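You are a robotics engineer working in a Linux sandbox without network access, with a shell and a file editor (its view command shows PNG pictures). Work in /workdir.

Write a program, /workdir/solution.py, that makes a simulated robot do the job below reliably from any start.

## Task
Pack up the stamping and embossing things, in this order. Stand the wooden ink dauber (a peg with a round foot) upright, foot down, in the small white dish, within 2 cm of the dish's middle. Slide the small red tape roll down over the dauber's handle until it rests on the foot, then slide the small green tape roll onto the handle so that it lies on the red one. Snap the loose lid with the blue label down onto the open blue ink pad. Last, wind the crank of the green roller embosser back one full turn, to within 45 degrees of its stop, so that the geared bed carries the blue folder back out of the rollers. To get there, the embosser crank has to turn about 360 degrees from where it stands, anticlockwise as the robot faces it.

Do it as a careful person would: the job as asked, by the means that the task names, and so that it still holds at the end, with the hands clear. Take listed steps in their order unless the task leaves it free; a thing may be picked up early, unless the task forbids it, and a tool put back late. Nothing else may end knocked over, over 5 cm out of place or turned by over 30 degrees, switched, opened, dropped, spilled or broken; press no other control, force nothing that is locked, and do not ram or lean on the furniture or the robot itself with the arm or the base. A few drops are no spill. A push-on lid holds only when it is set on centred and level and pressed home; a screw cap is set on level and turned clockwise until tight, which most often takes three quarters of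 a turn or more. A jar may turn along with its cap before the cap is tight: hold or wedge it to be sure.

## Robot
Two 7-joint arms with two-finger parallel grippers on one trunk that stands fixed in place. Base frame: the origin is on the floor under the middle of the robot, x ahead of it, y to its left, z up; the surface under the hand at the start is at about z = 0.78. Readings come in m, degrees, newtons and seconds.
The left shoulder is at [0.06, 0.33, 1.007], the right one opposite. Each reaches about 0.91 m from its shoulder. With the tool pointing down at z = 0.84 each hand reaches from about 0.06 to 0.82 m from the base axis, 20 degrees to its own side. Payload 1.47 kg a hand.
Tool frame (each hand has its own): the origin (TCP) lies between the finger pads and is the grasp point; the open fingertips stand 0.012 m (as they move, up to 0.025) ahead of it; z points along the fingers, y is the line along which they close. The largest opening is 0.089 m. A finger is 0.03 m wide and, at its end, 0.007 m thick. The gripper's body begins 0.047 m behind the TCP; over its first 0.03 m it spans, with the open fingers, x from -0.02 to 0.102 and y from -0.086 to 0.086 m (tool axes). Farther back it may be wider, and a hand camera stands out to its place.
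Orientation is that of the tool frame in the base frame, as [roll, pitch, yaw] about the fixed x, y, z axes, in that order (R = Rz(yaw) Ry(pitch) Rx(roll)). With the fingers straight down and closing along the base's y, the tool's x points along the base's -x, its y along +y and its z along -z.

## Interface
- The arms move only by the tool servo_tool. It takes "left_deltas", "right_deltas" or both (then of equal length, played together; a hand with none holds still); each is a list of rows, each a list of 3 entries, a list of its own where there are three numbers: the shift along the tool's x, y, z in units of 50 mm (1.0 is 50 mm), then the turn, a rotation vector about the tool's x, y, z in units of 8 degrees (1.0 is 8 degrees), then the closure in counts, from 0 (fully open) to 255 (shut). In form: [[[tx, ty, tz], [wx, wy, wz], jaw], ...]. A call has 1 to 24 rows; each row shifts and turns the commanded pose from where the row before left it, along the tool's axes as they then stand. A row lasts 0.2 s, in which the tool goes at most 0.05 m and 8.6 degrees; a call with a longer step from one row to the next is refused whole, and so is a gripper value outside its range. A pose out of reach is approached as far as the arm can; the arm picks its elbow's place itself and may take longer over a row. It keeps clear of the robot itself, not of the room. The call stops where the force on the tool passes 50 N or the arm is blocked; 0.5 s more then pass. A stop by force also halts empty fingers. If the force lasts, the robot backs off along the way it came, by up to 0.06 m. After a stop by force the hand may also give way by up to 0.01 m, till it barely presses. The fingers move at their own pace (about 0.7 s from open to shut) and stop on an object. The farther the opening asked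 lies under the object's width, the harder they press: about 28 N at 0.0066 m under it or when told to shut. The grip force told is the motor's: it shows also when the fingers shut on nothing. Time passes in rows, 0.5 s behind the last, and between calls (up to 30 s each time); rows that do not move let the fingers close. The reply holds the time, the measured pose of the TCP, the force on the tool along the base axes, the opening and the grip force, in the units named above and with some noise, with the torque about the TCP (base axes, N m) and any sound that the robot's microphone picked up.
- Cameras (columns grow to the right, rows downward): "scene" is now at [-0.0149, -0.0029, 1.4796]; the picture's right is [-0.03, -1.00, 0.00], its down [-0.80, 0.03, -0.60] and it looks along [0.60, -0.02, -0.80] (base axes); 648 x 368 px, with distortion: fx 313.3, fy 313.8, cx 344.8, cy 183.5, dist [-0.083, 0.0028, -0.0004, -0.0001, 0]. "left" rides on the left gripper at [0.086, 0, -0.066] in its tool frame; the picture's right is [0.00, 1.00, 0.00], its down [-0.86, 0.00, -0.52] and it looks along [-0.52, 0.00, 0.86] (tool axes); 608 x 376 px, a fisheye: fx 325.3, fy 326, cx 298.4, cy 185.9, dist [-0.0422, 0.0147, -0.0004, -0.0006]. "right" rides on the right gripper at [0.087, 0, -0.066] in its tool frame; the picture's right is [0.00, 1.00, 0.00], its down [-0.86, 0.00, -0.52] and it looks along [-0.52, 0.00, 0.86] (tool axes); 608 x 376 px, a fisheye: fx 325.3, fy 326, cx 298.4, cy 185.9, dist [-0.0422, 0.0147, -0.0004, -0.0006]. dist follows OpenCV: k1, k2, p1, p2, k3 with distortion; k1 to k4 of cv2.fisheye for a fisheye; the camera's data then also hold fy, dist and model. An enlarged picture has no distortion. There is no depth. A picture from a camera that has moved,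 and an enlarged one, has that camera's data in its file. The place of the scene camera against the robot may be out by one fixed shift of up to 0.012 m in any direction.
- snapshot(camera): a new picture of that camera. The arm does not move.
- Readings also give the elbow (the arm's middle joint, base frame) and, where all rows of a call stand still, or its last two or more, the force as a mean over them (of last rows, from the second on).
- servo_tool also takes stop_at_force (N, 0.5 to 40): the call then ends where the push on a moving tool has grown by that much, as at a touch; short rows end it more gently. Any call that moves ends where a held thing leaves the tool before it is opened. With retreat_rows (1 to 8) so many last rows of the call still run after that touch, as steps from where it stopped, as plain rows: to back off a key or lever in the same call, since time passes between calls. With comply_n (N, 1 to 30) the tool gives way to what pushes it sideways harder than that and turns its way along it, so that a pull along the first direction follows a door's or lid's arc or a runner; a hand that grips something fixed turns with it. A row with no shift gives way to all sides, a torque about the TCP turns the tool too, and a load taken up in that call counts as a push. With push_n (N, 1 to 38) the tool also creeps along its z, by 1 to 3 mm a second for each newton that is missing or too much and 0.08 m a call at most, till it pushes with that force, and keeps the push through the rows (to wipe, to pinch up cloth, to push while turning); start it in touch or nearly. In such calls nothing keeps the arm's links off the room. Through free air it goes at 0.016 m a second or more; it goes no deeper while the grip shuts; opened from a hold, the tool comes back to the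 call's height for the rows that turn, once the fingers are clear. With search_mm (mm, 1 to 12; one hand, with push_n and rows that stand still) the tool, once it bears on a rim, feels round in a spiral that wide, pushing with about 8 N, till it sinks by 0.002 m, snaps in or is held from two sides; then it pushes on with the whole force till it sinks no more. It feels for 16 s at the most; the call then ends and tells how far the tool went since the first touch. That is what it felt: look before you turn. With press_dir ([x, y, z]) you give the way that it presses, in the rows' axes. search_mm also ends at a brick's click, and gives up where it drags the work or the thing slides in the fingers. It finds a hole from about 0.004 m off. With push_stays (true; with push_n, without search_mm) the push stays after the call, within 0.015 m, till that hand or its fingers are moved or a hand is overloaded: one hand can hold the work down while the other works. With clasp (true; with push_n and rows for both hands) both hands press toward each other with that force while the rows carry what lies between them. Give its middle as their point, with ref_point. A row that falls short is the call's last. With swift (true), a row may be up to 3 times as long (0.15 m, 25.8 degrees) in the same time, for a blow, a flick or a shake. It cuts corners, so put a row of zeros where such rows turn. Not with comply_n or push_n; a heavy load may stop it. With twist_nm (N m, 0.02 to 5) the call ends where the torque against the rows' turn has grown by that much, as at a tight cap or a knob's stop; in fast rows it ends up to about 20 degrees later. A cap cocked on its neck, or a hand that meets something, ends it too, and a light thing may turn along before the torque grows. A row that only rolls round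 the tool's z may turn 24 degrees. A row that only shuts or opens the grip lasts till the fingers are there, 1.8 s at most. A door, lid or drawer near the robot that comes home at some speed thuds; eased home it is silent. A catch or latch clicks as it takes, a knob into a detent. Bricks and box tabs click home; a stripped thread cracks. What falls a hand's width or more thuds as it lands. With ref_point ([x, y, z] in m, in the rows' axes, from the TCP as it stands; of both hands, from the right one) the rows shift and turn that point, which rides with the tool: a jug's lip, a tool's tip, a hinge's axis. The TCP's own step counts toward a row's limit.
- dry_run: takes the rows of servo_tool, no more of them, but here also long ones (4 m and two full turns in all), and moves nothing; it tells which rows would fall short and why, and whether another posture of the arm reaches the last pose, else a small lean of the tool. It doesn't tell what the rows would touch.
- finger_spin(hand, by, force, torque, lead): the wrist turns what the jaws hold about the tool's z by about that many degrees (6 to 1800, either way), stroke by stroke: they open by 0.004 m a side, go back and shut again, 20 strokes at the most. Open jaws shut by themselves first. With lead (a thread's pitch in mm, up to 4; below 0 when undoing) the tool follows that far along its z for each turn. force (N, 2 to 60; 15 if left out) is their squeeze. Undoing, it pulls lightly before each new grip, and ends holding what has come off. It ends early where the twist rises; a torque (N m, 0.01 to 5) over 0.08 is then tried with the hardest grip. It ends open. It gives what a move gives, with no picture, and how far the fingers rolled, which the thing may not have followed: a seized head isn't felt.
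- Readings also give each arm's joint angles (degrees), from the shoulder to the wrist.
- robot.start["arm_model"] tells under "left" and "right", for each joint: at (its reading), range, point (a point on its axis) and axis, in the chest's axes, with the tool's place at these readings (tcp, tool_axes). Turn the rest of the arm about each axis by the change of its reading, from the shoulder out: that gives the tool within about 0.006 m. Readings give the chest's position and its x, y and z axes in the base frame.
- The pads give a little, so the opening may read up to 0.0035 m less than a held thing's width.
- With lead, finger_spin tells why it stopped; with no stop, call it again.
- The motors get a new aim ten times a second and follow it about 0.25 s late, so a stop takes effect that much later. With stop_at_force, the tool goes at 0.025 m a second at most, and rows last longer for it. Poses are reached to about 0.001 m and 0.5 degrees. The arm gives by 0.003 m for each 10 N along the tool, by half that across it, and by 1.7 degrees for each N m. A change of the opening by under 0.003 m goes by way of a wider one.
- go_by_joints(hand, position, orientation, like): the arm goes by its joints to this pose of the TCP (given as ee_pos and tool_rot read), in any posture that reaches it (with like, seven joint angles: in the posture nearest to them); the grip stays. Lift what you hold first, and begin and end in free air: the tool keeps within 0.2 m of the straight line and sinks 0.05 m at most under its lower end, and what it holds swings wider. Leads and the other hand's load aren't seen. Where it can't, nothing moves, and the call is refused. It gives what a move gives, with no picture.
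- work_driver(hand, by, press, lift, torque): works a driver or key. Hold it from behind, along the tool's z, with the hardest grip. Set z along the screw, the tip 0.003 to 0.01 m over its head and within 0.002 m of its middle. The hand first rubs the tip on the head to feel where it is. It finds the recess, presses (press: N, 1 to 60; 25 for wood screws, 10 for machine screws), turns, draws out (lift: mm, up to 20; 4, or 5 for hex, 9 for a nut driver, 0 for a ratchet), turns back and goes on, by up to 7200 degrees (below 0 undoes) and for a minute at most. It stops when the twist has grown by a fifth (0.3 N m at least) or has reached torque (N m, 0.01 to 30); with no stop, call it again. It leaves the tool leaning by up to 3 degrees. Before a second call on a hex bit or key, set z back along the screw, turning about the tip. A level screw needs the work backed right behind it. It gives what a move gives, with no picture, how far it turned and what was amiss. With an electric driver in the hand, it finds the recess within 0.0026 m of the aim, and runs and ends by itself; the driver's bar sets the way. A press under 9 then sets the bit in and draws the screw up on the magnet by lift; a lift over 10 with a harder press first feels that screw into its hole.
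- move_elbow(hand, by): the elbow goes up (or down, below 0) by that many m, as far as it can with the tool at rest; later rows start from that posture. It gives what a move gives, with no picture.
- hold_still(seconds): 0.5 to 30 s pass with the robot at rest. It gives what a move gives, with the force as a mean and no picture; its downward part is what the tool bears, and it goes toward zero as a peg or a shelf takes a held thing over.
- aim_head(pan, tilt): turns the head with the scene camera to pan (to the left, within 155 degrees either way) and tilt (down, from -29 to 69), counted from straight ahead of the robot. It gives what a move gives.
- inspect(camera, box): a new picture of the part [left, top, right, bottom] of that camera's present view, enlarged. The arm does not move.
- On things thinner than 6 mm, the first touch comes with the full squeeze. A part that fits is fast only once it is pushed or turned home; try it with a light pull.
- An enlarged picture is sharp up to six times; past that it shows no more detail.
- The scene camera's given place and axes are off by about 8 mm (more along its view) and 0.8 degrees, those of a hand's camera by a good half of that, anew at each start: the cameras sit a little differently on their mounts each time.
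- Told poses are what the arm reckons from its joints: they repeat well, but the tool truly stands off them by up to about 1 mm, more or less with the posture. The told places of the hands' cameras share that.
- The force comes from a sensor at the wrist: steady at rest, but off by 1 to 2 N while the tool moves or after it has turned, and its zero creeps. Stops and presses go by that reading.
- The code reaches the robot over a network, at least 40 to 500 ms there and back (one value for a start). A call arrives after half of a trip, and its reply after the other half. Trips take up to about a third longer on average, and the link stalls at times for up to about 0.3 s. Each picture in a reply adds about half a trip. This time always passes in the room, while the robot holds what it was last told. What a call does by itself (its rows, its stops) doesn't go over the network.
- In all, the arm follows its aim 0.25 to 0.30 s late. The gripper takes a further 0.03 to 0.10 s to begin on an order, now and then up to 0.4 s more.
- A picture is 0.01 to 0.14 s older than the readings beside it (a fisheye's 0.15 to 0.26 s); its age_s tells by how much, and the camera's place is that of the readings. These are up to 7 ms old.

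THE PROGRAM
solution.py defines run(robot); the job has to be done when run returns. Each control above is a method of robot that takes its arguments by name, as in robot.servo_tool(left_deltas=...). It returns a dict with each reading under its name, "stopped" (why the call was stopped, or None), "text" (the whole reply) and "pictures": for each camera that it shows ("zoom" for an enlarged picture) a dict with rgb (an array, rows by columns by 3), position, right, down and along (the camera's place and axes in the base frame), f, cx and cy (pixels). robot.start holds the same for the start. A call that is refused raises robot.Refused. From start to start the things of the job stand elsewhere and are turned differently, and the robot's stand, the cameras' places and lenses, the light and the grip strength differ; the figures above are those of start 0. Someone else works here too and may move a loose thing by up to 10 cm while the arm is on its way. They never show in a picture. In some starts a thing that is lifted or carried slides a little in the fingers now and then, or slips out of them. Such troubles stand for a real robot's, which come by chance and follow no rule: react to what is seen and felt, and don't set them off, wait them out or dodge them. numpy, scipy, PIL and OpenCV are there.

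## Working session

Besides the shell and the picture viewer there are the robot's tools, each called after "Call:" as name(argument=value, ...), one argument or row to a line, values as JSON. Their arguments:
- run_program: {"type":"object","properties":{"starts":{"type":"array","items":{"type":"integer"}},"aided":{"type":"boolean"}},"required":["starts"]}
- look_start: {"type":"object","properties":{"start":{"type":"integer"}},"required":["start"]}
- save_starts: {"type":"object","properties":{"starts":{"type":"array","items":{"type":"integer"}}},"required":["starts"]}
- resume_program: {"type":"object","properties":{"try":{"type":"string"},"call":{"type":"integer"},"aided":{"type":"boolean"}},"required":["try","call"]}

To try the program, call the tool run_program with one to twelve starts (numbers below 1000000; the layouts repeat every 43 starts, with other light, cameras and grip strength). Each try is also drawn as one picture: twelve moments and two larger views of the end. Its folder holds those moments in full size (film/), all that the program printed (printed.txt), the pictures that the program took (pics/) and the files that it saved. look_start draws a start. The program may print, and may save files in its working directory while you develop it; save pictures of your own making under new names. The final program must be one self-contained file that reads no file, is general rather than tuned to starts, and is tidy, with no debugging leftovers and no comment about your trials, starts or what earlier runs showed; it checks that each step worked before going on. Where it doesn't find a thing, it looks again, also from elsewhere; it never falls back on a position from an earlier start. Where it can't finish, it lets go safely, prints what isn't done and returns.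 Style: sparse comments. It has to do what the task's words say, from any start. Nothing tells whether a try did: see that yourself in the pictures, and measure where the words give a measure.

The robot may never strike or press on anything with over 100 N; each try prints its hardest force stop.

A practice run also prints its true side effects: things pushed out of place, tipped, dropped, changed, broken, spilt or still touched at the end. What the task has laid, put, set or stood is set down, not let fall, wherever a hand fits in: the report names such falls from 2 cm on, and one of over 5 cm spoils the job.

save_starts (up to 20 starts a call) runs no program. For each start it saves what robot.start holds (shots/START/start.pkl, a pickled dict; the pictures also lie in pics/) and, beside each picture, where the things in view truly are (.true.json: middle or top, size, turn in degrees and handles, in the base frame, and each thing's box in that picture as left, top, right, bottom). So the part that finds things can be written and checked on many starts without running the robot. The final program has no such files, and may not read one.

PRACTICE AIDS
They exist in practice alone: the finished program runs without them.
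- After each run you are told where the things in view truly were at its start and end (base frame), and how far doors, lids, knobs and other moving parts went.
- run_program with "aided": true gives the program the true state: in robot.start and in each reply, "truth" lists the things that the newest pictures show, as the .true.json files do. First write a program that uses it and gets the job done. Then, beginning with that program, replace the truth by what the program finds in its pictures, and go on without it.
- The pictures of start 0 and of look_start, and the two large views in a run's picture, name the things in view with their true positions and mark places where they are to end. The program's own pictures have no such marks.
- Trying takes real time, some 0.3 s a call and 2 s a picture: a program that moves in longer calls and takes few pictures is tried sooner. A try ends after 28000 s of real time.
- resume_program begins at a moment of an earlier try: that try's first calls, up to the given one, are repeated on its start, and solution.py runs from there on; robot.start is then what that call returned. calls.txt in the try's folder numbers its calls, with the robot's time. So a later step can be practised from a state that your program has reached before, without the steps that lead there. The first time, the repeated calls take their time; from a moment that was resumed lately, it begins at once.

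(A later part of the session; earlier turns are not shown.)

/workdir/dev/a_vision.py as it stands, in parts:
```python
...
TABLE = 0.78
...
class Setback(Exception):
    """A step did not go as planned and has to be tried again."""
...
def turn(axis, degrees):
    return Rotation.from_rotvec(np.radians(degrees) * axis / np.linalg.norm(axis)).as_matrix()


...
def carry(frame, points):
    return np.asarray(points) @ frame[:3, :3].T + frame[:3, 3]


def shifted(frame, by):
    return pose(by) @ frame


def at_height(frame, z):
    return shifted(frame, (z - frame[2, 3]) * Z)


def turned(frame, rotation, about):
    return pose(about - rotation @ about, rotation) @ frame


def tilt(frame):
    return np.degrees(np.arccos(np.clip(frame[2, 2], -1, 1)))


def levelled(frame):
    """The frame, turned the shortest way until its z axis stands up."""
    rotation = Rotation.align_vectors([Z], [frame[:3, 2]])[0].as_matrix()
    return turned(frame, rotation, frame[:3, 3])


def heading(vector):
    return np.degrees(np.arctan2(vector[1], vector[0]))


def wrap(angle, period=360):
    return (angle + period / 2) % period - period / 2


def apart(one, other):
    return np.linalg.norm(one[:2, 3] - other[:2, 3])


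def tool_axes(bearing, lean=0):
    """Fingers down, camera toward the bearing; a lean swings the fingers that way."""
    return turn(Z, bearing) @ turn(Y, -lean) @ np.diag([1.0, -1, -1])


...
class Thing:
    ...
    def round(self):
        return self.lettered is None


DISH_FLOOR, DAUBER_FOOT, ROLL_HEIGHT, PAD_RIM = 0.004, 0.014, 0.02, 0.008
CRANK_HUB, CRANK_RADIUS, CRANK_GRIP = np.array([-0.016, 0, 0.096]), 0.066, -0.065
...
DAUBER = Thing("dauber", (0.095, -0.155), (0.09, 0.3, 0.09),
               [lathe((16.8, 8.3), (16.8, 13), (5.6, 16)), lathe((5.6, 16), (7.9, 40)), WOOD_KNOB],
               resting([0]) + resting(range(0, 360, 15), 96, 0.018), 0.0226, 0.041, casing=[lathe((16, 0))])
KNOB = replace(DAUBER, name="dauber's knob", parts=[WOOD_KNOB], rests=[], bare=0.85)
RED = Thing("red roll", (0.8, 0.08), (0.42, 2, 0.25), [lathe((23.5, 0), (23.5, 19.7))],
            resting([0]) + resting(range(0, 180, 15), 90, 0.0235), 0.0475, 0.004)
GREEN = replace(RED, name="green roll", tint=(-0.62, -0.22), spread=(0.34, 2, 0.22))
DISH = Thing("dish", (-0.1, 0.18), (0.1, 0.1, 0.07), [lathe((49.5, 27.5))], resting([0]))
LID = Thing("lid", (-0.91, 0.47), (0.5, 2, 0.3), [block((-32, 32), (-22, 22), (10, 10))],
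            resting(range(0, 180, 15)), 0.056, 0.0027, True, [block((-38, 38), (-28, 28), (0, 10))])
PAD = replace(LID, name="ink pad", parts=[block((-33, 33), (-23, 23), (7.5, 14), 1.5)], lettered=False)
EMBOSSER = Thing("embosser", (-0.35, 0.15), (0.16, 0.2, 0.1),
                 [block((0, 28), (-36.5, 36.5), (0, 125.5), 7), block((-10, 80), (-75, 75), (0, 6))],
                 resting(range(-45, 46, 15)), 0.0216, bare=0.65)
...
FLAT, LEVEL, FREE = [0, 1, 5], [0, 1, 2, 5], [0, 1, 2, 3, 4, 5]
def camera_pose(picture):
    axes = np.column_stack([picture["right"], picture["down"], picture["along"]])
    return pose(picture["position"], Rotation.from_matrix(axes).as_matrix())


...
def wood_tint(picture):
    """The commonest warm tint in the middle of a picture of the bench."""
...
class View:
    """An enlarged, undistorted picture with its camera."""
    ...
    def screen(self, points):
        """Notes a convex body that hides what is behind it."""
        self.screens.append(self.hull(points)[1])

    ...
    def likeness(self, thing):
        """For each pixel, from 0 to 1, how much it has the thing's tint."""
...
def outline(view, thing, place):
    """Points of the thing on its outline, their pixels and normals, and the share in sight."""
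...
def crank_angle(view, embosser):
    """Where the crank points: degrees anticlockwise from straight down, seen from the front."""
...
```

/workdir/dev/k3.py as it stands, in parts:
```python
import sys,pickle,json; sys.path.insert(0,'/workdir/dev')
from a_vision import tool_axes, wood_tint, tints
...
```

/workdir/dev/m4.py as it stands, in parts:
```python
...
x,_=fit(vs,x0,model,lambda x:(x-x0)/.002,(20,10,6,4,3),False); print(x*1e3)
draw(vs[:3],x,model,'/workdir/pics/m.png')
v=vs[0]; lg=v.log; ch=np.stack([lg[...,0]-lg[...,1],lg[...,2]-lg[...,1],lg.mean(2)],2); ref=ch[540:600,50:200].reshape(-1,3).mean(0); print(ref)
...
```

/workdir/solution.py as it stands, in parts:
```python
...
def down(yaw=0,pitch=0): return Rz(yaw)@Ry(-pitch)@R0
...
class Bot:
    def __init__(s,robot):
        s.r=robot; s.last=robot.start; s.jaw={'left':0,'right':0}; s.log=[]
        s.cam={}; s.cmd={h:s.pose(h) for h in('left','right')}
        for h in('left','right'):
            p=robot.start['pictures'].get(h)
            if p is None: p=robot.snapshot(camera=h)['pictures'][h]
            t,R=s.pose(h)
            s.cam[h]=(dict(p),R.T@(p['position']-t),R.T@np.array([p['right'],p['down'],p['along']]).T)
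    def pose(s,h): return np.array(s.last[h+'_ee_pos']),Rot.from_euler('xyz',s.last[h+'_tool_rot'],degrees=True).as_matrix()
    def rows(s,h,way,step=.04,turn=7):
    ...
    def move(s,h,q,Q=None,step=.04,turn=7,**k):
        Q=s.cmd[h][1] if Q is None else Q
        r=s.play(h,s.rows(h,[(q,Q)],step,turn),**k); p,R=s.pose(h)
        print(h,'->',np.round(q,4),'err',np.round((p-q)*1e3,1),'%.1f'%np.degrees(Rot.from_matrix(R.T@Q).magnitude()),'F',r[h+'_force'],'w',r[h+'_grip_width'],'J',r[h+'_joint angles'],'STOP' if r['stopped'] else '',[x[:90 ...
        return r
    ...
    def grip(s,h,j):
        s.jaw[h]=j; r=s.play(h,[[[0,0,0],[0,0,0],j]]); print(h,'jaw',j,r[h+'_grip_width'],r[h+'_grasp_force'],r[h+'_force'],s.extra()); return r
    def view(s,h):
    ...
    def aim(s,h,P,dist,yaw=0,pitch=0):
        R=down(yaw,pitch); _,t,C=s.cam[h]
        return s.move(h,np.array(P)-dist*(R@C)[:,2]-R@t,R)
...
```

```bash
cd /workdir; cat > dev/b_job.py <<'E'


# ---------------------------------------------------------------- the hands

WIDEST, JAW_STEP = 0.0888, 0.000349
PARK_JOINTS, CRANK_JOINTS = [-44, -35, 0, 160, 0, 56, -44], [35, 47, -20, 103, 22, -28, 3]


def fingertips(opening):
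    """How far the fingertips stand ahead of the TCP."""
    return np.interp(opening, [0, 0.019, 0.033, 0.051, 0.068, 0.078, 0.089],
                     [0.0242, 0.0252, 0.0247, 0.0226, 0.019, 0.0165, 0.012])


def clearance(tool, opening, points):
    """The gap between the points and the space that the hand sweeps on its way to this pose."""
    local = carry(np.linalg.inv(tool), points)
    local[:, 1] = np.abs(local[:, 1])
    half = opening / 2
    finger = (-0.016, half, -1), (0.016, half + 0.012, fingertips(opening))
    knuckle = (-0.02, half, -1), (0.02, half + 0.04, -0.015)
    body = (-0.02, 0, -1), (0.125, 0.086, -0.047)
    return min(np.linalg.norm(local - np.clip(local, *box), axis=1).min() for box in (finger, knuckle, body))


def enlarge(robot, camera, way, angle):
    """An enlarged picture round a direction in the camera's axes."""
    lens = robot.start["pictures"][camera]
    size = np.array(lens["rgb"].shape[1::-1])
    off = np.linalg.norm(way[:2]) + 1e-9
    pixel = [lens["cx"], lens["cy"]] + lens["f"] * np.arctan2(off, way[2]) * way[:2] / off
    half = lens["f"] * angle
    box = np.r_[np.clip(pixel - half, 0, size - 80), np.clip(pixel + half, 80, size)]
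    return robot.inspect(camera=camera, box=[int(side) for side in box])["pictures"]["zoom"]


class Hand:
    """One arm with its gripper and camera."""

    def __init__(self, robot, side):
        self.robot, self.side, self.reply = robot, side, robot.start
        self.shoulder = np.array([0.06, 0.33 if side == "left" else -0.33, 1.007])
        self.aim, self.jaw, self.heard = self.pose, 0, ""
        self.camera = np.linalg.inv(self.pose) @ camera_pose(robot.start["pictures"][side])
        self.wood = wood_tint(robot.start["pictures"][side])
        self.mount, self.calibrated = np.eye(4), False
        self.load, self.grip = None, None

    def reading(self, name):
        return self.reply[f"{self.side}_{name}"]

    @property
    def pose(self):
        axes = Rotation.from_euler("xyz", self.reading("tool_rot"), degrees=True).as_matrix()
        return pose(self.reading("ee_pos"), axes)

    def azimuth(self, frame):
        return heading(frame[:3, 3] - self.shoulder)

    def rows(self, targets, step):
        rows, now = [], self.aim
        for target in targets:
            shift, axes = target[:3, 3] - now[:3, 3], now[:3, :3]
            spin = Rotation.from_matrix(axes.T @ target[:3, :3]).as_rotvec(degrees=True)
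            count = int(np.ceil(max(np.linalg.norm(shift) / step, np.linalg.norm(spin) / 7)))
            for _ in range(count):
                rows.append([(axes.T @ shift / count / 0.05).tolist(), (spin / count / 8).tolist(), self.jaw])
                axes = axes @ Rotation.from_rotvec(spin / count, degrees=True).as_matrix()
            now = target
        return rows

    def follow(self, targets, step=0.04, rest=0, **options):
        """Moves through the poses; gives the reason if the move was stopped."""
        rows = self.rows(targets, step) + rest * [[[0, 0, 0], [0, 0, 0], self.jaw]]
        for first in range(0, len(rows), 24):
            self.reply = self.robot.servo_tool(**{f"{self.side}_deltas": rows[first:first + 24]}, **options)
            self.heard += "".join(line for line in self.reply["text"].splitlines() if "heard" in line)
            if self.reply["stopped"]:
                self.aim = self.pose
                return self.reply["stopped"]
        self.aim = targets[-1] if targets else self.aim
        return None

    def go(self, *targets):
        """Moves through free air and settles at the last pose."""
        for path in (targets, targets[-1:]):
            stopped = self.follow(path, rest=2)
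            if stopped:
                raise Setback(stopped)
            if np.linalg.norm(self.pose[:3, 3] - self.aim[:3, 3]) < 0.004:
                return
            self.aim = self.pose
        raise Setback(f"the {self.side} hand does not reach that far")

    def feel(self, target, force):
        """Moves slowly and ends at a touch."""
        return self.follow([target], 0.004, stop_at_force=force)

    def swing(self, target, joints):
        angles = Rotation.from_matrix(target[:3, :3]).as_euler("xyz", degrees=True)
        self.reply = self.robot.go_by_joints(hand=self.side, position=target[:3, 3].tolist(),
                                             orientation=angles.tolist(), like=joints)
        self.aim = self.pose
        self.go(target)

    def open(self, width):
        self.jaw = int(np.clip((WIDEST - width) / JAW_STEP, 0, 255))
        self.follow([], rest=1)

    def holds(self, thing):
        return abs(self.reading("grip_width") - thing.width) < 0.007 and self.reading("grasp_force") > 2

    def look(self, point, reach, past_load=True):
        """A view of what lies within reach of the point, with the fingers and their load screened off."""
        way = carry(np.linalg.inv(self.pose @ self.camera), point)
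        picture = enlarge(self.robot, self.side, way, np.arctan2(reach, np.linalg.norm(way)))
        view = View(picture, self.wood, self.mount)
        view.tool = camera_pose(picture) @ np.linalg.inv(self.camera)
        half, tip = self.reading("grip_width") / 2, fingertips(self.reading("grip_width"))
        for side in (-1, 1):
            view.screen(carry(view.tool, [(x, side * (half + y), tip + z) for x in (-0.016, 0.016) for y, z in
                                          ((-0.001, 0.001), (0.009, 0.001), (-0.001, -0.045), (0.028, -0.045))]))
        if self.load and past_load:
            view.screen(carry(view.tool @ self.grip, self.load.body))
        return view


# ---------------------------------------------------------------- the job

HEAD = np.array([0, 0, 1.48])
SURVEY = [(0.45, -0.17), (0.45, 0.18), (0.9, 0.2), (0.8, -0.2), (0.4, -0.5), (0.4, 0.5), (0.25, 0)]
ATTEMPTS = 7

# For each thing to be placed: what it goes on, and its height above the bench when it is there.
SEATS = {DAUBER: (DISH, DISH_FLOOR), RED: (KNOB, DISH_FLOOR + DAUBER_FOOT),
         GREEN: (KNOB, DISH_FLOOR + DAUBER_FOOT + ROLL_HEIGHT), LID: (PAD, PAD_RIM)}


class Job:
    def __init__(self, robot):
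        self.robot = robot
        self.hands = self.stacker, self.closer = Hand(robot, "right"), Hand(robot, "left")
        self.wood = wood_tint(robot.start["pictures"]["scene"])
        self.places, self.bumps = {}, []
        self.crank_start, self.wound = None, 0

    # Finding things

    def survey(self, *things):
        """Looks over the bench with the head, the hands out of the way."""
        for hand in self.hands:
            self.park(hand)
        matches = dict.fromkeys(things, 0.0)
        for spot in SURVEY:
            way = np.r_[spot, TABLE] - HEAD
            dip = np.degrees(np.arctan2(-way[2], np.linalg.norm(way[:2])))
            self.robot.aim_head(pan=heading(way), tilt=min(dip, 68))
            view = View(enlarge(self.robot, "scene", Z, 0.34), self.wood)
            for thing in things:
                place, match = find(view, thing)
                if match > matches[thing]:
                    self.places[thing], matches[thing] = place, match
            if min(matches.values()) > 0.75:
                return

    def where(self, thing):
        if thing not in self.places:
            self.survey(thing)
        if thing not in self.places:
            raise Setback(f"the {thing.name} is not to be found")
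        return self.places[thing]

    def sight(self, hand, thing, free=FLAT):
        """Finds the thing with the hand's camera, first where it was last seen, then round about."""
        last = self.places.pop(thing)
        size = np.linalg.norm(thing.body - thing.middle, axis=1).max()
        for reach in (size + 0.025, 0.25):
            place, _ = find(hand.look(carry(last, thing.middle), reach), thing, last, free)
            if place is not None:
                self.places[thing] = place
                return place
        raise Setback(f"the {thing.name} is not where it was")

    def calibrate(self, hand, thing):
        """Finds how the hand's camera is off on its mount, by looking at one thing from three sides."""
        self.approach(hand, thing)
        bearing = hand.azimuth(self.places[thing])
        terms, seen = [], []
        for swing in (60, 0, -60):
            self.hover(hand, pose(self.places[thing][:3, 3], tool_axes(bearing + swing)))
            seen.append(self.sight(hand, thing, LEVEL)[:3, 3] - TABLE * Z)
            terms.append(np.c_[-(hand.pose @ hand.camera)[:3, :3], X, Y])
        answer = np.linalg.lstsq(np.vstack(terms), np.hstack(seen), rcond=None)[0]
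        if np.abs(np.vstack(terms) @ answer - np.hstack(seen)).max() > 0.002 or np.abs(answer[:3]).max() > 0.015:
            raise Setback(f"the views of the {thing.name} disagree")
        hand.mount, hand.calibrated = pose(answer[:3]), True

    # Moving over the bench

    def obstacles(self, *but):
        bodies = [carry(place, thing.body) for thing, place in self.places.items() if thing not in but]
        return np.vstack([*bodies, *self.bumps, np.zeros(3)])

    def safe_height(self, hand, start, end):
        """The lowest TCP height at which the hand and its load pass over everything on this way."""
        points = self.obstacles(hand.load)
        way = np.linspace(start[:2, 3], end[:2, 3], 20)
        near = np.linalg.norm(points[:, None, :2] - way, axis=2).min(axis=1) < 0.085
        hang = 0.025
        if hand.load:
            hang = max(hang, *(-carry(pose(axes=tool[:3, :3]) @ hand.grip, hand.load.body)[:, 2].min()
                               for tool in (start, end)))
        return max([TABLE + 0.04, *points[near, 2] + 0.015]) + hang

    def hover(self, hand, tool):
        """Takes the hand to just above this pose, over whatever stands in between."""
        start, level = hand.aim, self.safe_height(hand, hand.aim, tool)
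        path = [at_height(start, max(level, start[2, 3]))]
        first, last = heading(start[:3, 0]), heading(tool[:3, 0])
        if abs(last - first) > 150:
            path.append(turned(path[0], turn(Z, (last - first) / 2), path[0][:3, 3]))
        hand.go(*path, at_height(tool, level), at_height(tool, self.safe_height(hand, tool, tool)))

    def rise(self, hand):
        hand.go(at_height(hand.aim, max(hand.aim[2, 3], self.safe_height(hand, hand.aim, hand.aim))))

    def park(self, hand):
        spot = pose((0.26, np.copysign(0.52, hand.shoulder[1]), 0.9), tool_axes(0))
        if apart(hand.aim, spot) < 0.01:
            return
        if hand.aim[2, 3] > 1:
            back = pose((0.25, hand.aim[1, 3], hand.aim[2, 3]), hand.aim[:3, :3])
            hand.go(back, pose((0.25, hand.shoulder[1], 1.08), hand.aim[:3, :3]))
            hand.swing(spot, PARK_JOINTS)
        else:
            self.rise(hand)
            hand.go(at_height(spot, max(hand.aim[2, 3], self.safe_height(hand, hand.aim, spot))))

    def stance(self, hand, thing, place, grip, opening):
        """The tool pose with most room round the fingers for having the thing upright at this place."""
        azimuth = hand.azimuth(place)
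        swings = np.arange(-105, 106, 15)
        if not thing.round:
            swings = [s for s in wrap(heading(place[:3, 0]) - azimuth + np.array([0, 180])) if abs(s) < 125]
        points = self.obstacles(thing)
        tools = [pose(place[:3, 3], turn(Z, azimuth + s)) @ np.linalg.inv(grip) for s in swings]
        scores = [min(clearance(tool, opening, points), 0.02) - 1e-5 * abs(s) for tool, s in zip(tools, swings)]
        return tools[np.argmax(scores)]

    # Picking and placing

    def approach(self, hand, thing):
        """Brings the open hand over the thing; gives the pose in which to grasp it."""
        opening = thing.width + 0.026
        grip = pose((thing.tips + fingertips(thing.width)) * Z, tool_axes(0))
        hand.open(opening)
        for _ in range(4):
            last = self.where(thing)
            self.hover(hand, self.stance(hand, thing, last, grip, opening))
            place = self.sight(hand, thing, FREE)
            grasp = self.stance(hand, thing, place, grip, opening)
            if apart(place, last) < 0.02:
                return grasp, grip
        raise Setback(f"the {thing.name} does not stay put")

    def pick(self, hand, thing, grasp, grip):
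        place = self.places[thing]
        if tilt(place) > 25:
            raise Setback(f"the {thing.name} is not upright")
        self.hover(hand, grasp)
        if hand.feel(grasp, 4):
            half = hand.reading("grip_width") / 2
            self.bumps.append(carry(hand.pose, [(0, y, fingertips(2 * half)) for y in (-half, half)]))
            raise Setback(f"the fingers met something at the {thing.name}")
        hand.go(grasp)
        if apart(self.sight(hand, thing), place) > 0.005:
            raise Setback(f"the {thing.name} has moved")
        hand.heard = ""
        hand.open(0)
        if not hand.holds(thing):
            raise Setback(f"the fingers missed the {thing.name}")
        hand.load, hand.grip = thing, grip

    def check_grip(self, hand):
        """Sees how the load sits in the fingers; gives how far the tool has to turn for it."""
        expected = hand.aim @ hand.grip
        view = hand.look(carry(expected, hand.load.middle), 0.055, past_load=False)
        place, match = refine(view, hand.load, expected, FREE, 0.012)
        if match < 0.5:
            raise Setback(f"the {hand.load.name} is not to be seen in the fingers")
        hand.grip = np.linalg.inv(hand.aim) @ place
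        return tilt(place)

    def deliver(self, hand):
        """Lines the load up with its seat, looking at both from one side, and sets it down."""
        thing = hand.load
        mark, height = SEATS[thing]
        opening = thing.width + 0.012
        for _ in range(4):
            last = self.where(mark)
            tool = self.stance(hand, thing, at_height(last, TABLE + height), hand.grip, opening)
            self.hover(hand, shifted(tool, -0.035 * turn(Z, heading(tool[:3, 0])) @ X))
            askew = self.check_grip(hand)
            if apart(self.sight(hand, mark), last) < 0.015 and askew < 6:
                break
        else:
            raise Setback(f"the {thing.name} does not line up with the {mark.name}")
        seat = at_height(self.places[mark], TABLE + height)
        facing = heading((hand.aim @ hand.grip)[:3, 0])
        if not thing.round:
            facing += wrap(heading(seat[:3, 0]) - facing, 180)
        seat = pose(seat[:3, 3], turn(Z, facing))
        tool = seat @ np.linalg.inv(hand.grip)
        self.hover(hand, tool)
        touched = hand.feel(shifted(tool, -0.007 * Z), 4)
        if not (touched and hand.holds(thing) and hand.pose[2, 3] - tool[2, 3] < 0.004):
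            raise Setback(f"the {thing.name} did not come down on its seat")
        if thing is LID:
            self.press_home(hand)
        self.release(hand, seat)

    def press_home(self, hand):
        for force in (10, 15):
            if "snap" not in hand.heard:
                hand.feel(shifted(hand.aim, -0.01 * Z), force)
        if "snap" not in hand.heard:
            raise Setback("the lid did not snap on")

    def release(self, hand, place):
        hand.open(hand.load.width + 0.012)
        self.places[hand.load], hand.load = place, None
        self.rise(hand)

    def is_seated(self, hand, thing):
        mark, height = SEATS[thing]
        place = self.places[thing]
        if tilt(place) > 10 or abs(place[2, 3] - TABLE - height) > 0.006:
            return False
        if thing is DAUBER:
            self.places[KNOB] = at_height(levelled(place), TABLE + height)
            return apart(place, self.where(DISH)) < 0.05 and apart(place, self.sight(hand, DISH)) < 0.012
        return apart(place, self.where(mark)) < 0.01 and (thing is not LID or "snap" in hand.heard)

    def put(self, hand, thing, pattern):
        """One attempt at getting the thing onto its seat; true once it is seen to be there."""
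        if not hand.calibrated:
            self.calibrate(hand, pattern)
        if not hand.load:
            grasp, grip = self.approach(hand, thing)
            if self.is_seated(hand, thing):
                return True
            self.pick(hand, thing, grasp, grip)
        self.deliver(hand)
        return False

    def recover(self, hand):
        """Notes a load that has gone, and gets the hand back into free air."""
        hand.follow([], rest=1)
        if hand.load and not hand.holds(hand.load):
            self.places[hand.load], hand.load = at_height(levelled(hand.aim @ hand.grip), TABLE), None
        if not hand.load and hand.jaw == 255:
            hand.open(hand.reading("grip_width") + 0.012)
        self.rise(hand)

    # The crank

    def crank_pose(self, angle, back=0):
        """The tool on the crank's handle, leaning so that the wrist stays near one height."""
        embosser = self.places[EMBOSSER]
        handle = CRANK_HUB + turn(-X, angle) @ (-CRANK_RADIUS * Z)
        handle[0] = CRANK_GRIP - back
        axes = tool_axes(heading(embosser[:3, 0]), min(72, max(52, 60 - 12 * np.cos(np.radians(angle)))))
        return pose(carry(embosser, handle) - 0.01 * axes[:, 2], axes)

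    def read_crank(self, hand):
        """Looks at the embosser from the front and notes how far its crank has been wound."""
        for _ in range(3):
            last = self.where(EMBOSSER)
            spot = last @ pose((-0.155, 0, 0.12), tool_axes(0, 65))
            if tilt(hand.aim) > 150:
                self.hover(hand, self.ready_pose(hand))
                hand.swing(spot, CRANK_JOINTS)
            hand.go(spot)
            view = hand.look(carry(last, (0, 0, 0.06)), 0.095)
            place, _ = find(view, EMBOSSER, last, LEVEL)
            if place is None:
                self.leave_crank(hand)
                del self.places[EMBOSSER]
                continue
            self.places[EMBOSSER] = at_height(place, TABLE)
            if apart(place, last) < 0.01:
                angle = crank_angle(view, place)
                if self.crank_start is None:
                    self.crank_start = angle
                self.wound += wrap(angle - self.crank_start - self.wound)
                return
        raise Setback("the embosser is not to be seen clearly")

    def ready_pose(self, hand):
        way = turn(Z, hand.azimuth(self.where(EMBOSSER))) @ X
        return at_height(pose(hand.shoulder + 0.27 * way, tool_axes(0)), 0.88)

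    def leave_crank(self, hand):
        if tilt(hand.aim) < 150:
            hand.swing(self.ready_pose(hand), [12, -35, 0, 163, 0, 52, 12])

    def wind(self, hand):
        """One attempt at winding the crank; true once it is seen to be nearly a full turn back."""
        self.read_crank(hand)
        if self.wound > 335:
            return True
        hand.open(0.05)
        hand.go(self.crank_pose(self.crank_start + self.wound, back=0.05))
        try:
            if hand.feel(self.crank_pose(self.crank_start + self.wound), 8):
                raise Setback("the fingers met something at the crank")
            hand.open(0)
            if not hand.holds(EMBOSSER):
                raise Setback("the fingers missed the crank's handle")
            hand.open(hand.reading("grip_width") - 0.002)
            self.turn_crank(hand)
        finally:
            hand.open(0.05)
            hand.go(shifted(hand.aim, self.places[EMBOSSER][:3, :3] @ [-0.06, 0, 0.015]))
        return False

    def turn_crank(self, hand):
        while self.wound < 348:
            before = self.wound
            angles = np.minimum(before + np.arange(5, 61, 5), 352)
            stopped = hand.follow([self.crank_pose(self.crank_start + a) for a in np.unique(angles)],
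                                  stop_at_force=20)
            handle = carry(np.linalg.inv(self.places[EMBOSSER]) @ hand.pose, 0.01 * Z) - CRANK_HUB
            self.wound += wrap(np.degrees(np.arctan2(-handle[1], -handle[2])) - self.crank_start - before)
            if not hand.holds(EMBOSSER):
                raise Setback("the crank's handle left the fingers")
            if stopped and (np.linalg.norm(hand.reading("force")) > 12 or self.wound < before + 1):
                raise Setback("the crank resists")

    # The whole

    def persist(self, hand, attempt):
        for _ in range(ATTEMPTS):
            try:
                if attempt():
                    return True
            except (Setback, self.robot.Refused) as setback:
                print(f"Trying again: {setback}.")
                self.recover(hand)
        return False

    def work(self):
        """Does the steps in their order; gives those that are left."""
        stacker, closer = self.hands
        steps = [("the dauber in the dish", stacker, lambda: self.put(stacker, DAUBER, RED)),
                 ("the red roll on the dauber", stacker, lambda: self.put(stacker, RED, RED)),
                 ("the green roll on the red one", stacker, lambda: self.put(stacker, GREEN, RED)),
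                 ("the lid on the ink pad", closer, lambda: self.put(closer, LID, LID)),
                 ("the crank wound back", closer, lambda: self.wind(closer))]
        self.survey(DAUBER, DISH, RED, GREEN, LID, PAD, EMBOSSER)
        while steps:
            _, hand, attempt = steps[0]
            self.park(closer if hand is stacker else stacker)
            if not self.persist(hand, attempt):
                break
            steps.pop(0)
        self.leave_crank(closer)
        self.park(stacker)
        return [name for name, _, _ in steps]


def run(robot):
    left = Job(robot).work()
    print("Not done: " + "; ".join(left) + "." if left else "All steps are done.")
E
cat > dev/z_dev.py <<'E'


# ---- dev hooks
import traceback
_T = {}
_NAMES = {"dauber": "ink dauber", "dauber's knob": "ink dauber", "red roll": "washi tape roll", "green roll": "washi tape roll",
          "dish": "sorting dish", "lid": "ink pad lid", "ink pad": "ink pad"}
def _err(thing, place):
    c = [t for t in _T.get("truth", []) if t["name"] == _NAMES.get(thing.name)]
    if not c or place is None: return ""
    t = min(c, key=lambda t: np.linalg.norm(np.array(t["centre"][:2]) - place[:2, 3]))
    mid = carry(place, (0, 0, thing.body[:, 2].max() / 2))
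    return f"err {np.round((mid - t['centre']) * 1e3, 1)} true tilt {t.get('tilt')} yaw {t.get('yaw')}"
def _show(tag, thing, r):
    p, m = r
    print(f"  [{_T.get('n')}] {tag} {thing.name} {m:.2f}", "" if p is None else f"{np.round(p[:3, 3] * 1e3, 1)} tilt {tilt(p):.1f} h {heading(p[:3, 0]):.1f}", _err(thing, p))
_find, _refine = find, refine
def find(view, thing, *a, **k):
    _T["in"] = True; r = _find(view, thing, *a, **k); _T["in"] = False
    if r[0] is not None or view.screens: _show("find", thing, r)
    return r
def refine(view, thing, *a, **k):
    r = _refine(view, thing, *a, **k)
    if not _T.get("in"): _show("held", thing, r)
    return r
class _Spy:
    def __init__(s, r): s.r, s.start, s.Refused = r, r.start, r.Refused; _T["n"] = 0
    def __getattr__(s, name):
        def call(**k):
            _T["n"] += 1
            r = getattr(s.r, name)(**k)
            if name == "inspect": _T["truth"] = r.get("truth", [])
            h = "left" if "left_deltas" in k or k.get("hand") == "left" else "right"
            extra = [l[:110] for l in r["text"].split("\n") if any(w in l for w in ("heard", "stopped", "reach", "leant", "short"))]
            if name == "go_by_joints" or extra or k.get("stop_at_force") == 20:
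                print(f"  [{_T['n']}] {name} {h} {r.get(h + '_ee_pos')} F {r.get(h + '_force')} w {r.get(h + '_grip_width')} {r.get(h + '_grasp_force')} J {np.round(r.get(h + '_joint angles', [])).astype(int)}", extra)
            return r
        return call
_cal = Job.calibrate
def _calibrate(self, hand, thing):
    _cal(self, hand, thing); print("  mount", np.round(hand.mount[:3, 3] * 1e3, 1))
Job.calibrate = _calibrate
_rc = Job.read_crank
def _read(self, hand):
    _rc(self, hand); print("  crank", self.crank_start, self.wound)
Job.read_crank = _read
_run = run
def run(robot):
    np.set_printoptions(suppress=True)
    try: _run(_Spy(robot))
    except Exception: print(traceback.format_exc()[-1200:])
E
cat > build.sh <<'E'
cd /workdir; cat dev/a_vision.py dev/b_job.py > solution.py; cp solution.py dev/sol.py
[ "$1" = dev ] && cat dev/z_dev.py >> solution.py
python3 -m pyflakes dev/sol.py 2>/dev/null; python3 -c "import solution"; wc -l dev/sol.py
E
sh build.sh dev
```

```text
847 dev/sol.py
```

Call:
run_program(
  starts=[0],
  aided=true,
)

```text
start 0: the program ran to its end; ended at 201 s after 141 calls; force stops 0; side effects: none; picture: runs/009_start0/film.png
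truly, at the start (base frame, m): ink dauber middle [0.5, -0.23, 0.816], turned -90.0 degrees; bead dish top [0.54, -0.08, 0.784], turned -90.0 degrees; washi tape roll middle [0.37, -0.12, 0.79], turned -90.0 degrees; washi tape roll middle [0.37, -0.28, 0.79], turned -90.0 degrees; ink pad middle [0.42, 0.05, 0.787], turned -90.0 degrees; embosser crank middle [0.883, 0.13, 0.835], turned to 360.2 degrees (shut 0.0, open 1080.0); filming light switch middle [0.5, 0.081, 1.257], slid to -0.0 (shut 0.0, open 0.01); ink pad lid middle [0.42, 0.18, 0.785], turned -90.0 degrees; sorting dish middle [0.54, -0.08, 0.794], turned -90.0 degrees; scrap tray middle [0.575, 0.18, 0.792], turned -90.0 degrees; card offcut middle [0.575, 0.144, 0.784], turned -95.0 degrees; card offcut middle [0.575, 0.168, 0.784], turned -91.0 degrees; card offcut middle [0.575, 0.192, 0.784], turned -87.0 degrees; card offcut middle [0.575, 0.216, 0.784], turned -83.0 degrees
truly, at the end (base frame, m): ink dauber middle [0.541, -0.082, 0.82], turned -35.0 degrees; bead dish top [0.537, -0.082, 0.784], turned -90.0 degrees; washi tape roll middle [0.37, -0.12, 0.79], turned -90.0 degrees; washi tape roll middle [0.37, -0.28, 0.79], turned -90.0 degrees; ink pad middle [0.42, 0.05, 0.787], turned -90.0 degrees; embosser crank middle [0.883, 0.13, 0.835], turned to 360.2 degrees (shut 0.0, open 1080.0); wax pick middle [0.637, -0.437, 0.79], turned 99.0 degrees; ink pad lid middle [0.42, 0.18, 0.785], turned -90.0 degrees
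truly, parts that move: embosser crank turns from 0 (shut) to 1080 (open) degrees: 360.2 at the start, 360.2 to 360.2 on the way, 360.2 at the end; filming light switch slides from 0 (shut) to 10 (open) mm: -0 at the start, -0 to -0 on the way, -0 at the end; ribbon bow turns from -9 (shut) to 60 (open) degrees: -4.5 at the start, -4.5 to -4.5 on the way, -4.5 at the end; ribbon bow turns from -4 (shut) to 60 (open) degrees: 0 at the start, 0 to 0 on the way, 0 at the end; card front turns from 0 (shut) to 172 (open) degrees: -0 at the start, -0 to -0 on the way, -0 at the end
7  20  37 120 -27  38  17] ['stopped in row 12 (right hand): the force on the tool changed by as much as was asked; the commanded pose now ']
  [91] find dauber 0.79 [538.6 -82.9 775.3] tilt 2.3 h 53.3 err [-4.8 -2.2 -8.7] true tilt 0 yaw -32.0
  [95] find dauber 0.00  
  [96] find dauber 0.81 [537.4 -82.4 775.3] tilt 2.3 h 67.3 err [-5.9 -2.  -8.7] true tilt 0 yaw -32.0
  [99] held dauber 0.79 [510.  -97.  823.7] tilt 2.6 h 24.4 err [-1.4 -1.7 -7.3] true tilt 3 yaw -32.0
  [100] find dish 0.99 [537.3 -82.4 780. ] tilt 0.0 h 23.0 err [-0.7 -0.4 -0.3] true tilt 0 yaw -90.0
  [102] servo_tool right [0.5315, -0.0833, 0.8428] F [-0.3, 0.0, 0.5] w 0.0224 27.8 J [ -7  24  38 114 -21  47  15] ['stopped in row 12 (right hand): the force on the tool changed by as much as was asked; the commanded pose now ']
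  [107] find dauber 0.79 [537.5 -82.1 775.7] tilt 2.2 h 134.3 err [-4.8 -3.3 -8.4] true tilt 0 yaw -32.0
  [111] find dauber 0.00  
  [112] find dauber 0.81 [536.  -81.5 775.7] tilt 2.2 h 148.4 err [-6.2 -3.1 -8.4] true tilt 0 yaw -32.0
  [115] held dauber 0.73 [504.6 -98.1 824. ] tilt 6.3 h 26.0 err [-1.4 -0.8 -6.2] true tilt 1 yaw -32.0
  [116] find dish 0.99 [537.1 -82.4 780. ] tilt 0.0 h 23.0 err [-0.9 -0.4 -0.3] true tilt 0 yaw -90.0
  [118] held dauber 0.71 [507.5 -99.  823.3] tilt 1.4 h 23.3 err [-0.3 -1.3 -6.7] true tilt 6 yaw -31.0
  [119] find dish 0.99 [537.4 -82.4 780. ] tilt 0.0 h 23.2 err [-0.6 -0.4 -0.3] true tilt 0 yaw -90.0
  [121] servo_tool right [0.5325, -0.0849, 0.8428] F [0.0, 0.6, 0.6] w 0.0224 28.1 J [ -8  22  38 116 -23  43  15] ['stopped in row 12 (right hand): the force on the tool changed by as much as was asked; the commanded pose now ']
  [126] find dauber 0.80 [538.1 -83.8 775.6] tilt 2.1 h -6.8 err [-5.1 -3.1 -8.4] true tilt 0 yaw -32.0
  [130] find dauber 0.00  
  [131] find dauber 0.81 [536.8 -83.5 775.6] tilt 2.1 h 17.3 err [-6.2 -3.2 -8.4] true tilt 0 yaw -32.0
  [134] held dauber 0.72 [505.3 -97.5 825. ] tilt 4.4 h 26.4 err [-2.  -1.  -6.1] true tilt 0 yaw -32.0
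  [135] find dish 0.99 [537.  -82.5 780. ] tilt 0.0 h 22.9 err [-1.  -0.5 -0.3] true tilt 0 yaw -90.0
  [137] servo_tool right [0.5331, -0.0834, 0.8421] F [0.2, -0.6, 0.7] w 0.0224 28.0 J [ -8  23  38 115 -23  44  17] ['stopped in row 12 (right hand): the force on the tool changed by as much as was asked; the commanded pose now ']
Not done: the dauber in the dish; the red roll on the dauber; the green roll on the red one; the lid on the ink pad; the crank wound back.
```

```bash
cd /workdir; head -50 runs/009_start0/printed.txt | cut -c1-200; ls runs/009_start0/pics | grep png | tr '\n' ' '
```

```text
  [2] go_by_joints right [0.2602, -0.52, 0.9] F [-0.6, -1.2, 0.3] w 0.0888 0.1 J [-42 -35  -1 160  -1  56 -43] []
  [5] go_by_joints left [0.26, 0.5205, 0.8999] F [1.1, -1.0, -0.7] w 0.0888 0.0 J [-42 -35  -1 160  -1  56 -43] []
  [8] find dauber 0.95 [ 512.1 -218.   780. ] tilt 0.0 h -2.2 err [12.1 12.   0. ] true tilt 0 yaw -90.0
  [8] find dish 0.77 [555.5 -64.6 780. ] tilt 0.0 h -2.9 
  [8] find red roll 1.00 [ 381.1 -107.3  780. ] tilt 0.0 h 1.5 err [11.1 12.7 -0.1] true tilt 0 yaw -90.0
  [8] find green roll 1.00 [ 380.  -268.6  780. ] tilt 0.0 h 54.1 err [10.  11.4 -0.2] true tilt 0 yaw -90.0
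  [8] find lid 1.00 [433.8 198.5 780. ] tilt 0.0 h 89.9 err [13.8 18.5  0. ] true tilt 0 yaw -90.0
  [8] find ink pad 1.00 [433.   65.5 780. ] tilt 0.0 h 89.8 err [13.  15.5  0. ] true tilt 0 yaw -90.0
  [8] find embosser 1.38 [946.1 151.4 780. ] tilt 0.0 h -0.0 
  [11] find red roll 1.00 [ 372.8 -118.9  780.6] tilt 0.9 h 27.2 err [2.8 1.2 0.4] true tilt 0 yaw -90.0
  [13] find red roll 1.00 [ 370.1 -117.1  780.9] tilt 0.9 h 26.1 err [0.1 3.1 0.7] true tilt 0 yaw -90.0
  [15] find red roll 1.00 [ 372.8 -118.9  780.6] tilt 0.9 h 31.7 err [2.7 1.3 0.5] true tilt 0 yaw -90.0
  [17] find red roll 1.00 [ 372.7 -122.1  780.7] tilt 0.9 h 33.3 err [ 2.7 -2.   0.5] true tilt 0 yaw -90.0
  mount [-0.4  2.4  2.3]
  [20] find dauber 0.87 [ 498.3 -231.3  776.2] tilt 0.9 h -58.4 err [-2.2 -1.  -3.8] true tilt 0 yaw -90.0
  [24] find dauber 0.82 [ 497.7 -230.6  776.2] tilt 0.9 h -53.0 err [-2.8 -0.4 -3.8] true tilt 0 yaw -90.0
  [27] held dauber 0.79 [524.4 -79.2 823.1] tilt 2.3 h 13.2 err [-2. -1. -3.] true tilt 1 yaw -75.0
  [28] find dish 1.00 [539.3 -80.6 780. ] tilt 0.0 h 22.9 err [-0.7 -0.6 -0.2] true tilt 0 yaw -90.0
  [30] held dauber 0.72 [ 510.7 -105.4  821.5] tilt 11.7 h 14.6 err [ 1.2 -0.2 -5.2] true tilt 2 yaw -61.0
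  [31] find dish 0.98 [539.3 -80.8 780. ] tilt 0.0 h 22.7 err [-0.7 -0.8 -0.2] true tilt 0 yaw -90.0
  [33] held dauber 0.73 [ 520.  -108.3  822.9] tilt 0.9 h 28.7 err [ 1.7  0.3 -5.1] true tilt 10 yaw -48.0
  [34] find dish 0.98 [539.7 -80.8 780. ] tilt 0.0 h 22.7 err [-0.3 -0.8 -0.2] true tilt 0 yaw -90.0
  [36] servo_tool right [0.5321, -0.0873, 0.847] F [0.3, 0.4, 0.7] w 0.0227 27.8 J [-18  22  46 120 -21  37 -14] ['stopped in row 12 (right hand): the force on the tool changed by as much as was asked
  [41] find dauber 0.79 [538.9 -80.8 775.7] tilt 2.1 h 102.3 err [-4.4 -3.  -8.4] true tilt 0 yaw -51.0
  [45] find dauber 0.00  
  [46] find dauber 0.87 [538.5 -80.2 775.7] tilt 2.1 h 103.5 err [-4.8 -2.4 -8.4] true tilt 0 yaw -51.0
  [49] held dauber 0.72 [507.7 -96.1 825.5] tilt 5.8 h 27.0 err [-1.7 -1.8 -5.7] true tilt 1 yaw -51.0
  [50] find dish 1.00 [538.8 -81.6 780. ] tilt 0.0 h 22.6 err [-1.2 -0.6 -0.2] true tilt 0 yaw -90.0
  [52] servo_tool right [0.5329, -0.0838, 0.8424] F [0.3, 0.5, -0.1] w 0.0224 28.1 J [ -9  23  39 117 -24  43  18] ['stopped in row 12 (right hand): the force on the tool changed by as much as was ask
  [57] find dauber 0.80 [537.9 -83.4 775.6] tilt 2.2 h 30.0 err [-4.5 -2.7 -8.5] true tilt 0 yaw -51.0
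  [61] find dauber 0.00  
  [62] find dauber 0.80 [538.6 -84.5 775.6] tilt 2.2 h 52.2 err [-3.6 -4.2 -8.5] true tilt 0 yaw -51.0
  [65] held dauber 0.79 [508.6 -98.7 825.4] tilt 3.8 h 26.7 err [-1.3 -1.6 -6.7] true tilt 1 yaw -81.0
  [66] find dish 1.00 [538.7 -81.9 780. ] tilt 0.0 h 22.9 err [-0.3 -0.9 -0.3] true tilt 0 yaw -90.0
  [68] servo_tool right [0.5353, -0.0824, 0.8415] F [0.3, -0.4, 0.3] w 0.0227 27.3 J [ -9  24  39 115 -22  44  15] ['stopped in row 12 (right hand): the force on the tool changed by as much as was ask
  [73] find dauber 0.80 [540.3 -82.4 776.3] tilt 1.6 h -10.7 err [-4.7 -2.4 -7.7] true tilt 0 yaw -82.0
  [77] find dauber 0.58 [540.  -78.2 780. ] tilt 0.0 h -64.6 err [-4.   1.8 -4. ] true tilt 0 yaw -82.0
  [80] held dauber 0.73 [503.4 -94.9 825.4] tilt 9.6 h 23.7 err [ 0.4 -0.5 -6.1] true tilt 4 yaw -36.0
  [81] find dish 0.99 [538.3 -81.6 780. ] tilt 0.0 h 22.7 err [-0.7 -0.6 -0.3] true tilt 0 yaw -90.0
  [83] held dauber 0.71 [ 508.9 -100.2  823.4] tilt 0.2 h 24.2 err [ 0.9 -0.1 -5.6] true tilt 9 yaw -32.0
  [84] find dish 1.00 [538.5 -82.  780. ] tilt 0.0 h 22.6 err [-0.5 -1.  -0.3] true tilt 0 yaw -90.0
  [86] servo_tool right [0.5325, -0.0852, 0.8435] F [0.4, 0.2, 0.6] w 0.0224 27.9 J [ -7  20  37 120 -27  38  17] ['stopped in row 12 (right hand): the force on the tool changed by as much as was aske
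  [91] find dauber 0.79 [538.6 -82.9 775.3] tilt 2.3 h 53.3 err [-4.8 -2.2 -8.7] true tilt 0 yaw -32.0
  [95] find dauber 0.00  
  [96] find dauber 0.81 [537.4 -82.4 775.3] tilt 2.3 h 67.3 err [-5.9 -2.  -8.7] true tilt 0 yaw -32.0
  [99] held dauber 0.79 [510.  -97.  823.7] tilt 2.6 h 24.4 err [-1.4 -1.7 -7.3] true tilt 3 yaw -32.0
  [100] find dish 0.99 [537.3 -82.4 780. ] tilt 0.0 h 23.0 err [-0.7 -0.4 -0.3] true tilt 0 yaw -90.0
  [102] servo_tool right [0.5315, -0.0833, 0.8428] F [-0.3, 0.0, 0.5] w 0.0224 27.8 J [ -7  24  38 114 -21  47  15] ['stopped in row 12 (right hand): the force on the tool changed by as much as was as
  [107] find dauber 0.79 [537.5 -82.1 775.7] tilt 2.2 h 134.3 err [-4.8 -3.3 -8.4] true tilt 0 yaw -32.0
  [111] find dauber 0.00  
000_left.png 000_right.png 000_scene.png 010_zoom.png 014_zoom.png 017_zoom.png 019_zoom.png 022_zoom.png 025_zoom.png 030_zoom.png 034_zoom.png 035_zoom.png 037_zoom.png 039_zoom.png 041_zoom.png 042_zoom.png 051_zoom.png 056_zoom.png 057_zoom.png 061_zoom.png 062_zoom.png 070_zoom.png 076_zoom.png 077_zoom.png 081_zoom.png 082_zoom.png 090_zoom.png 095_zoom.png 099_zoom.png 100_zoom.png 102_zoom.png 103_zoom.png 112_zoom.png 117_zoom.png 118_zoom.png 121_zoom.png 122_zoom.png 130_zoom.png 135_zoom.png 136_zoom.png 139_zoom.png 140_zoom.png 142_zoom.png 143_zoom.png 151_zoom.png 156_zoom.png 157_zoom.png 160_zoom.png 161_zoom.png 
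```

```bash
cd /workdir; cat runs/009_start0/pics/030_zoom.json | head -c 600; ls runs/009_start0/pics | grep -v png | head; cat > dev/off.py <<'E'
import sys,json,glob,os; sys.path.insert(0,'/workdir/dev')
from sol import *
from PIL import Image
np.set_printoptions(precision=1,suppress=True,linewidth=160)
def load(run,n,kind='zoom'):
    f=glob.glob(f'/workdir/runs/{run}*/pics/{int(n):03d}_{kind}.png')[0]
    p=json.load(open(f[:-4]+'.json')); p['rgb']=np.array(Image.open(f).convert('RGB')); return p
def view(run,n,cam,mount=(0,0,0)):
    return View(load(run,n),wood_tint(load(run,0,cam)),pose(np.array(mount)/1e3))
def panel(run,n,v,thing,P=None):
    rgb=load(run,n)['rgb'][...,::-1].copy(); lk=cv2.cvtColor((v.likeness(thing)*255).astype(np.uint8),cv2.COLOR_GRAY2BGR)
    if P is not None:
        for u in outline(v,thing,P)[1]:
            for im in(rgb,lk): cv2.circle(im,tuple(map(int,np.round(u))),1,(0,0,255),-1)
    cv2.putText(rgb,f'{run}/{n}',(5,18),0,.6,(0,255,255),2)
    return np.vstack([cv2.resize(rgb,(608,608)),cv2.resize(lk,(608,608))])
def save(ims,w=1800):
    m=np.hstack(ims); s=min(1,w/m.shape[1]); cv2.imwrite('/workdir/pics/m.png',cv2.resize(m,None,fx=s,fy=s,interpolation=cv2.INTER_AREA))
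E
cat > dev/t3.py <<'E'
from off import *
o=[]
for n,P in((25,(.5,-.23,.78)),(34,(.5264,-.0782,.826)),(51,(.543,-.0778,.784)),(56,(.543,-.0778,.784))):
    v=view('009',n,'right',(-.4,2.4,2.3)); o.append(panel('009',n,v,DAUBER,pose(P)))
save(o)
E
cd dev; python3 t3.py
```

```text
{"position": [0.5804, -0.2101, 0.9081], "right": [0.2285, -0.9735, 0.001], "down": [-0.8314, -0.1945, 0.5206], "along": [-0.5066, -0.1198, -0.8538], "f": 470.6, "cx": 300.0, "cy": 205.8, "age_s": 0.184}000_left.json
000_right.json
000_scene.json
010_zoom.json
014_zoom.json
017_zoom.json
019_zoom.json
022_zoom.json
025_zoom.json
030_zoom.json
```

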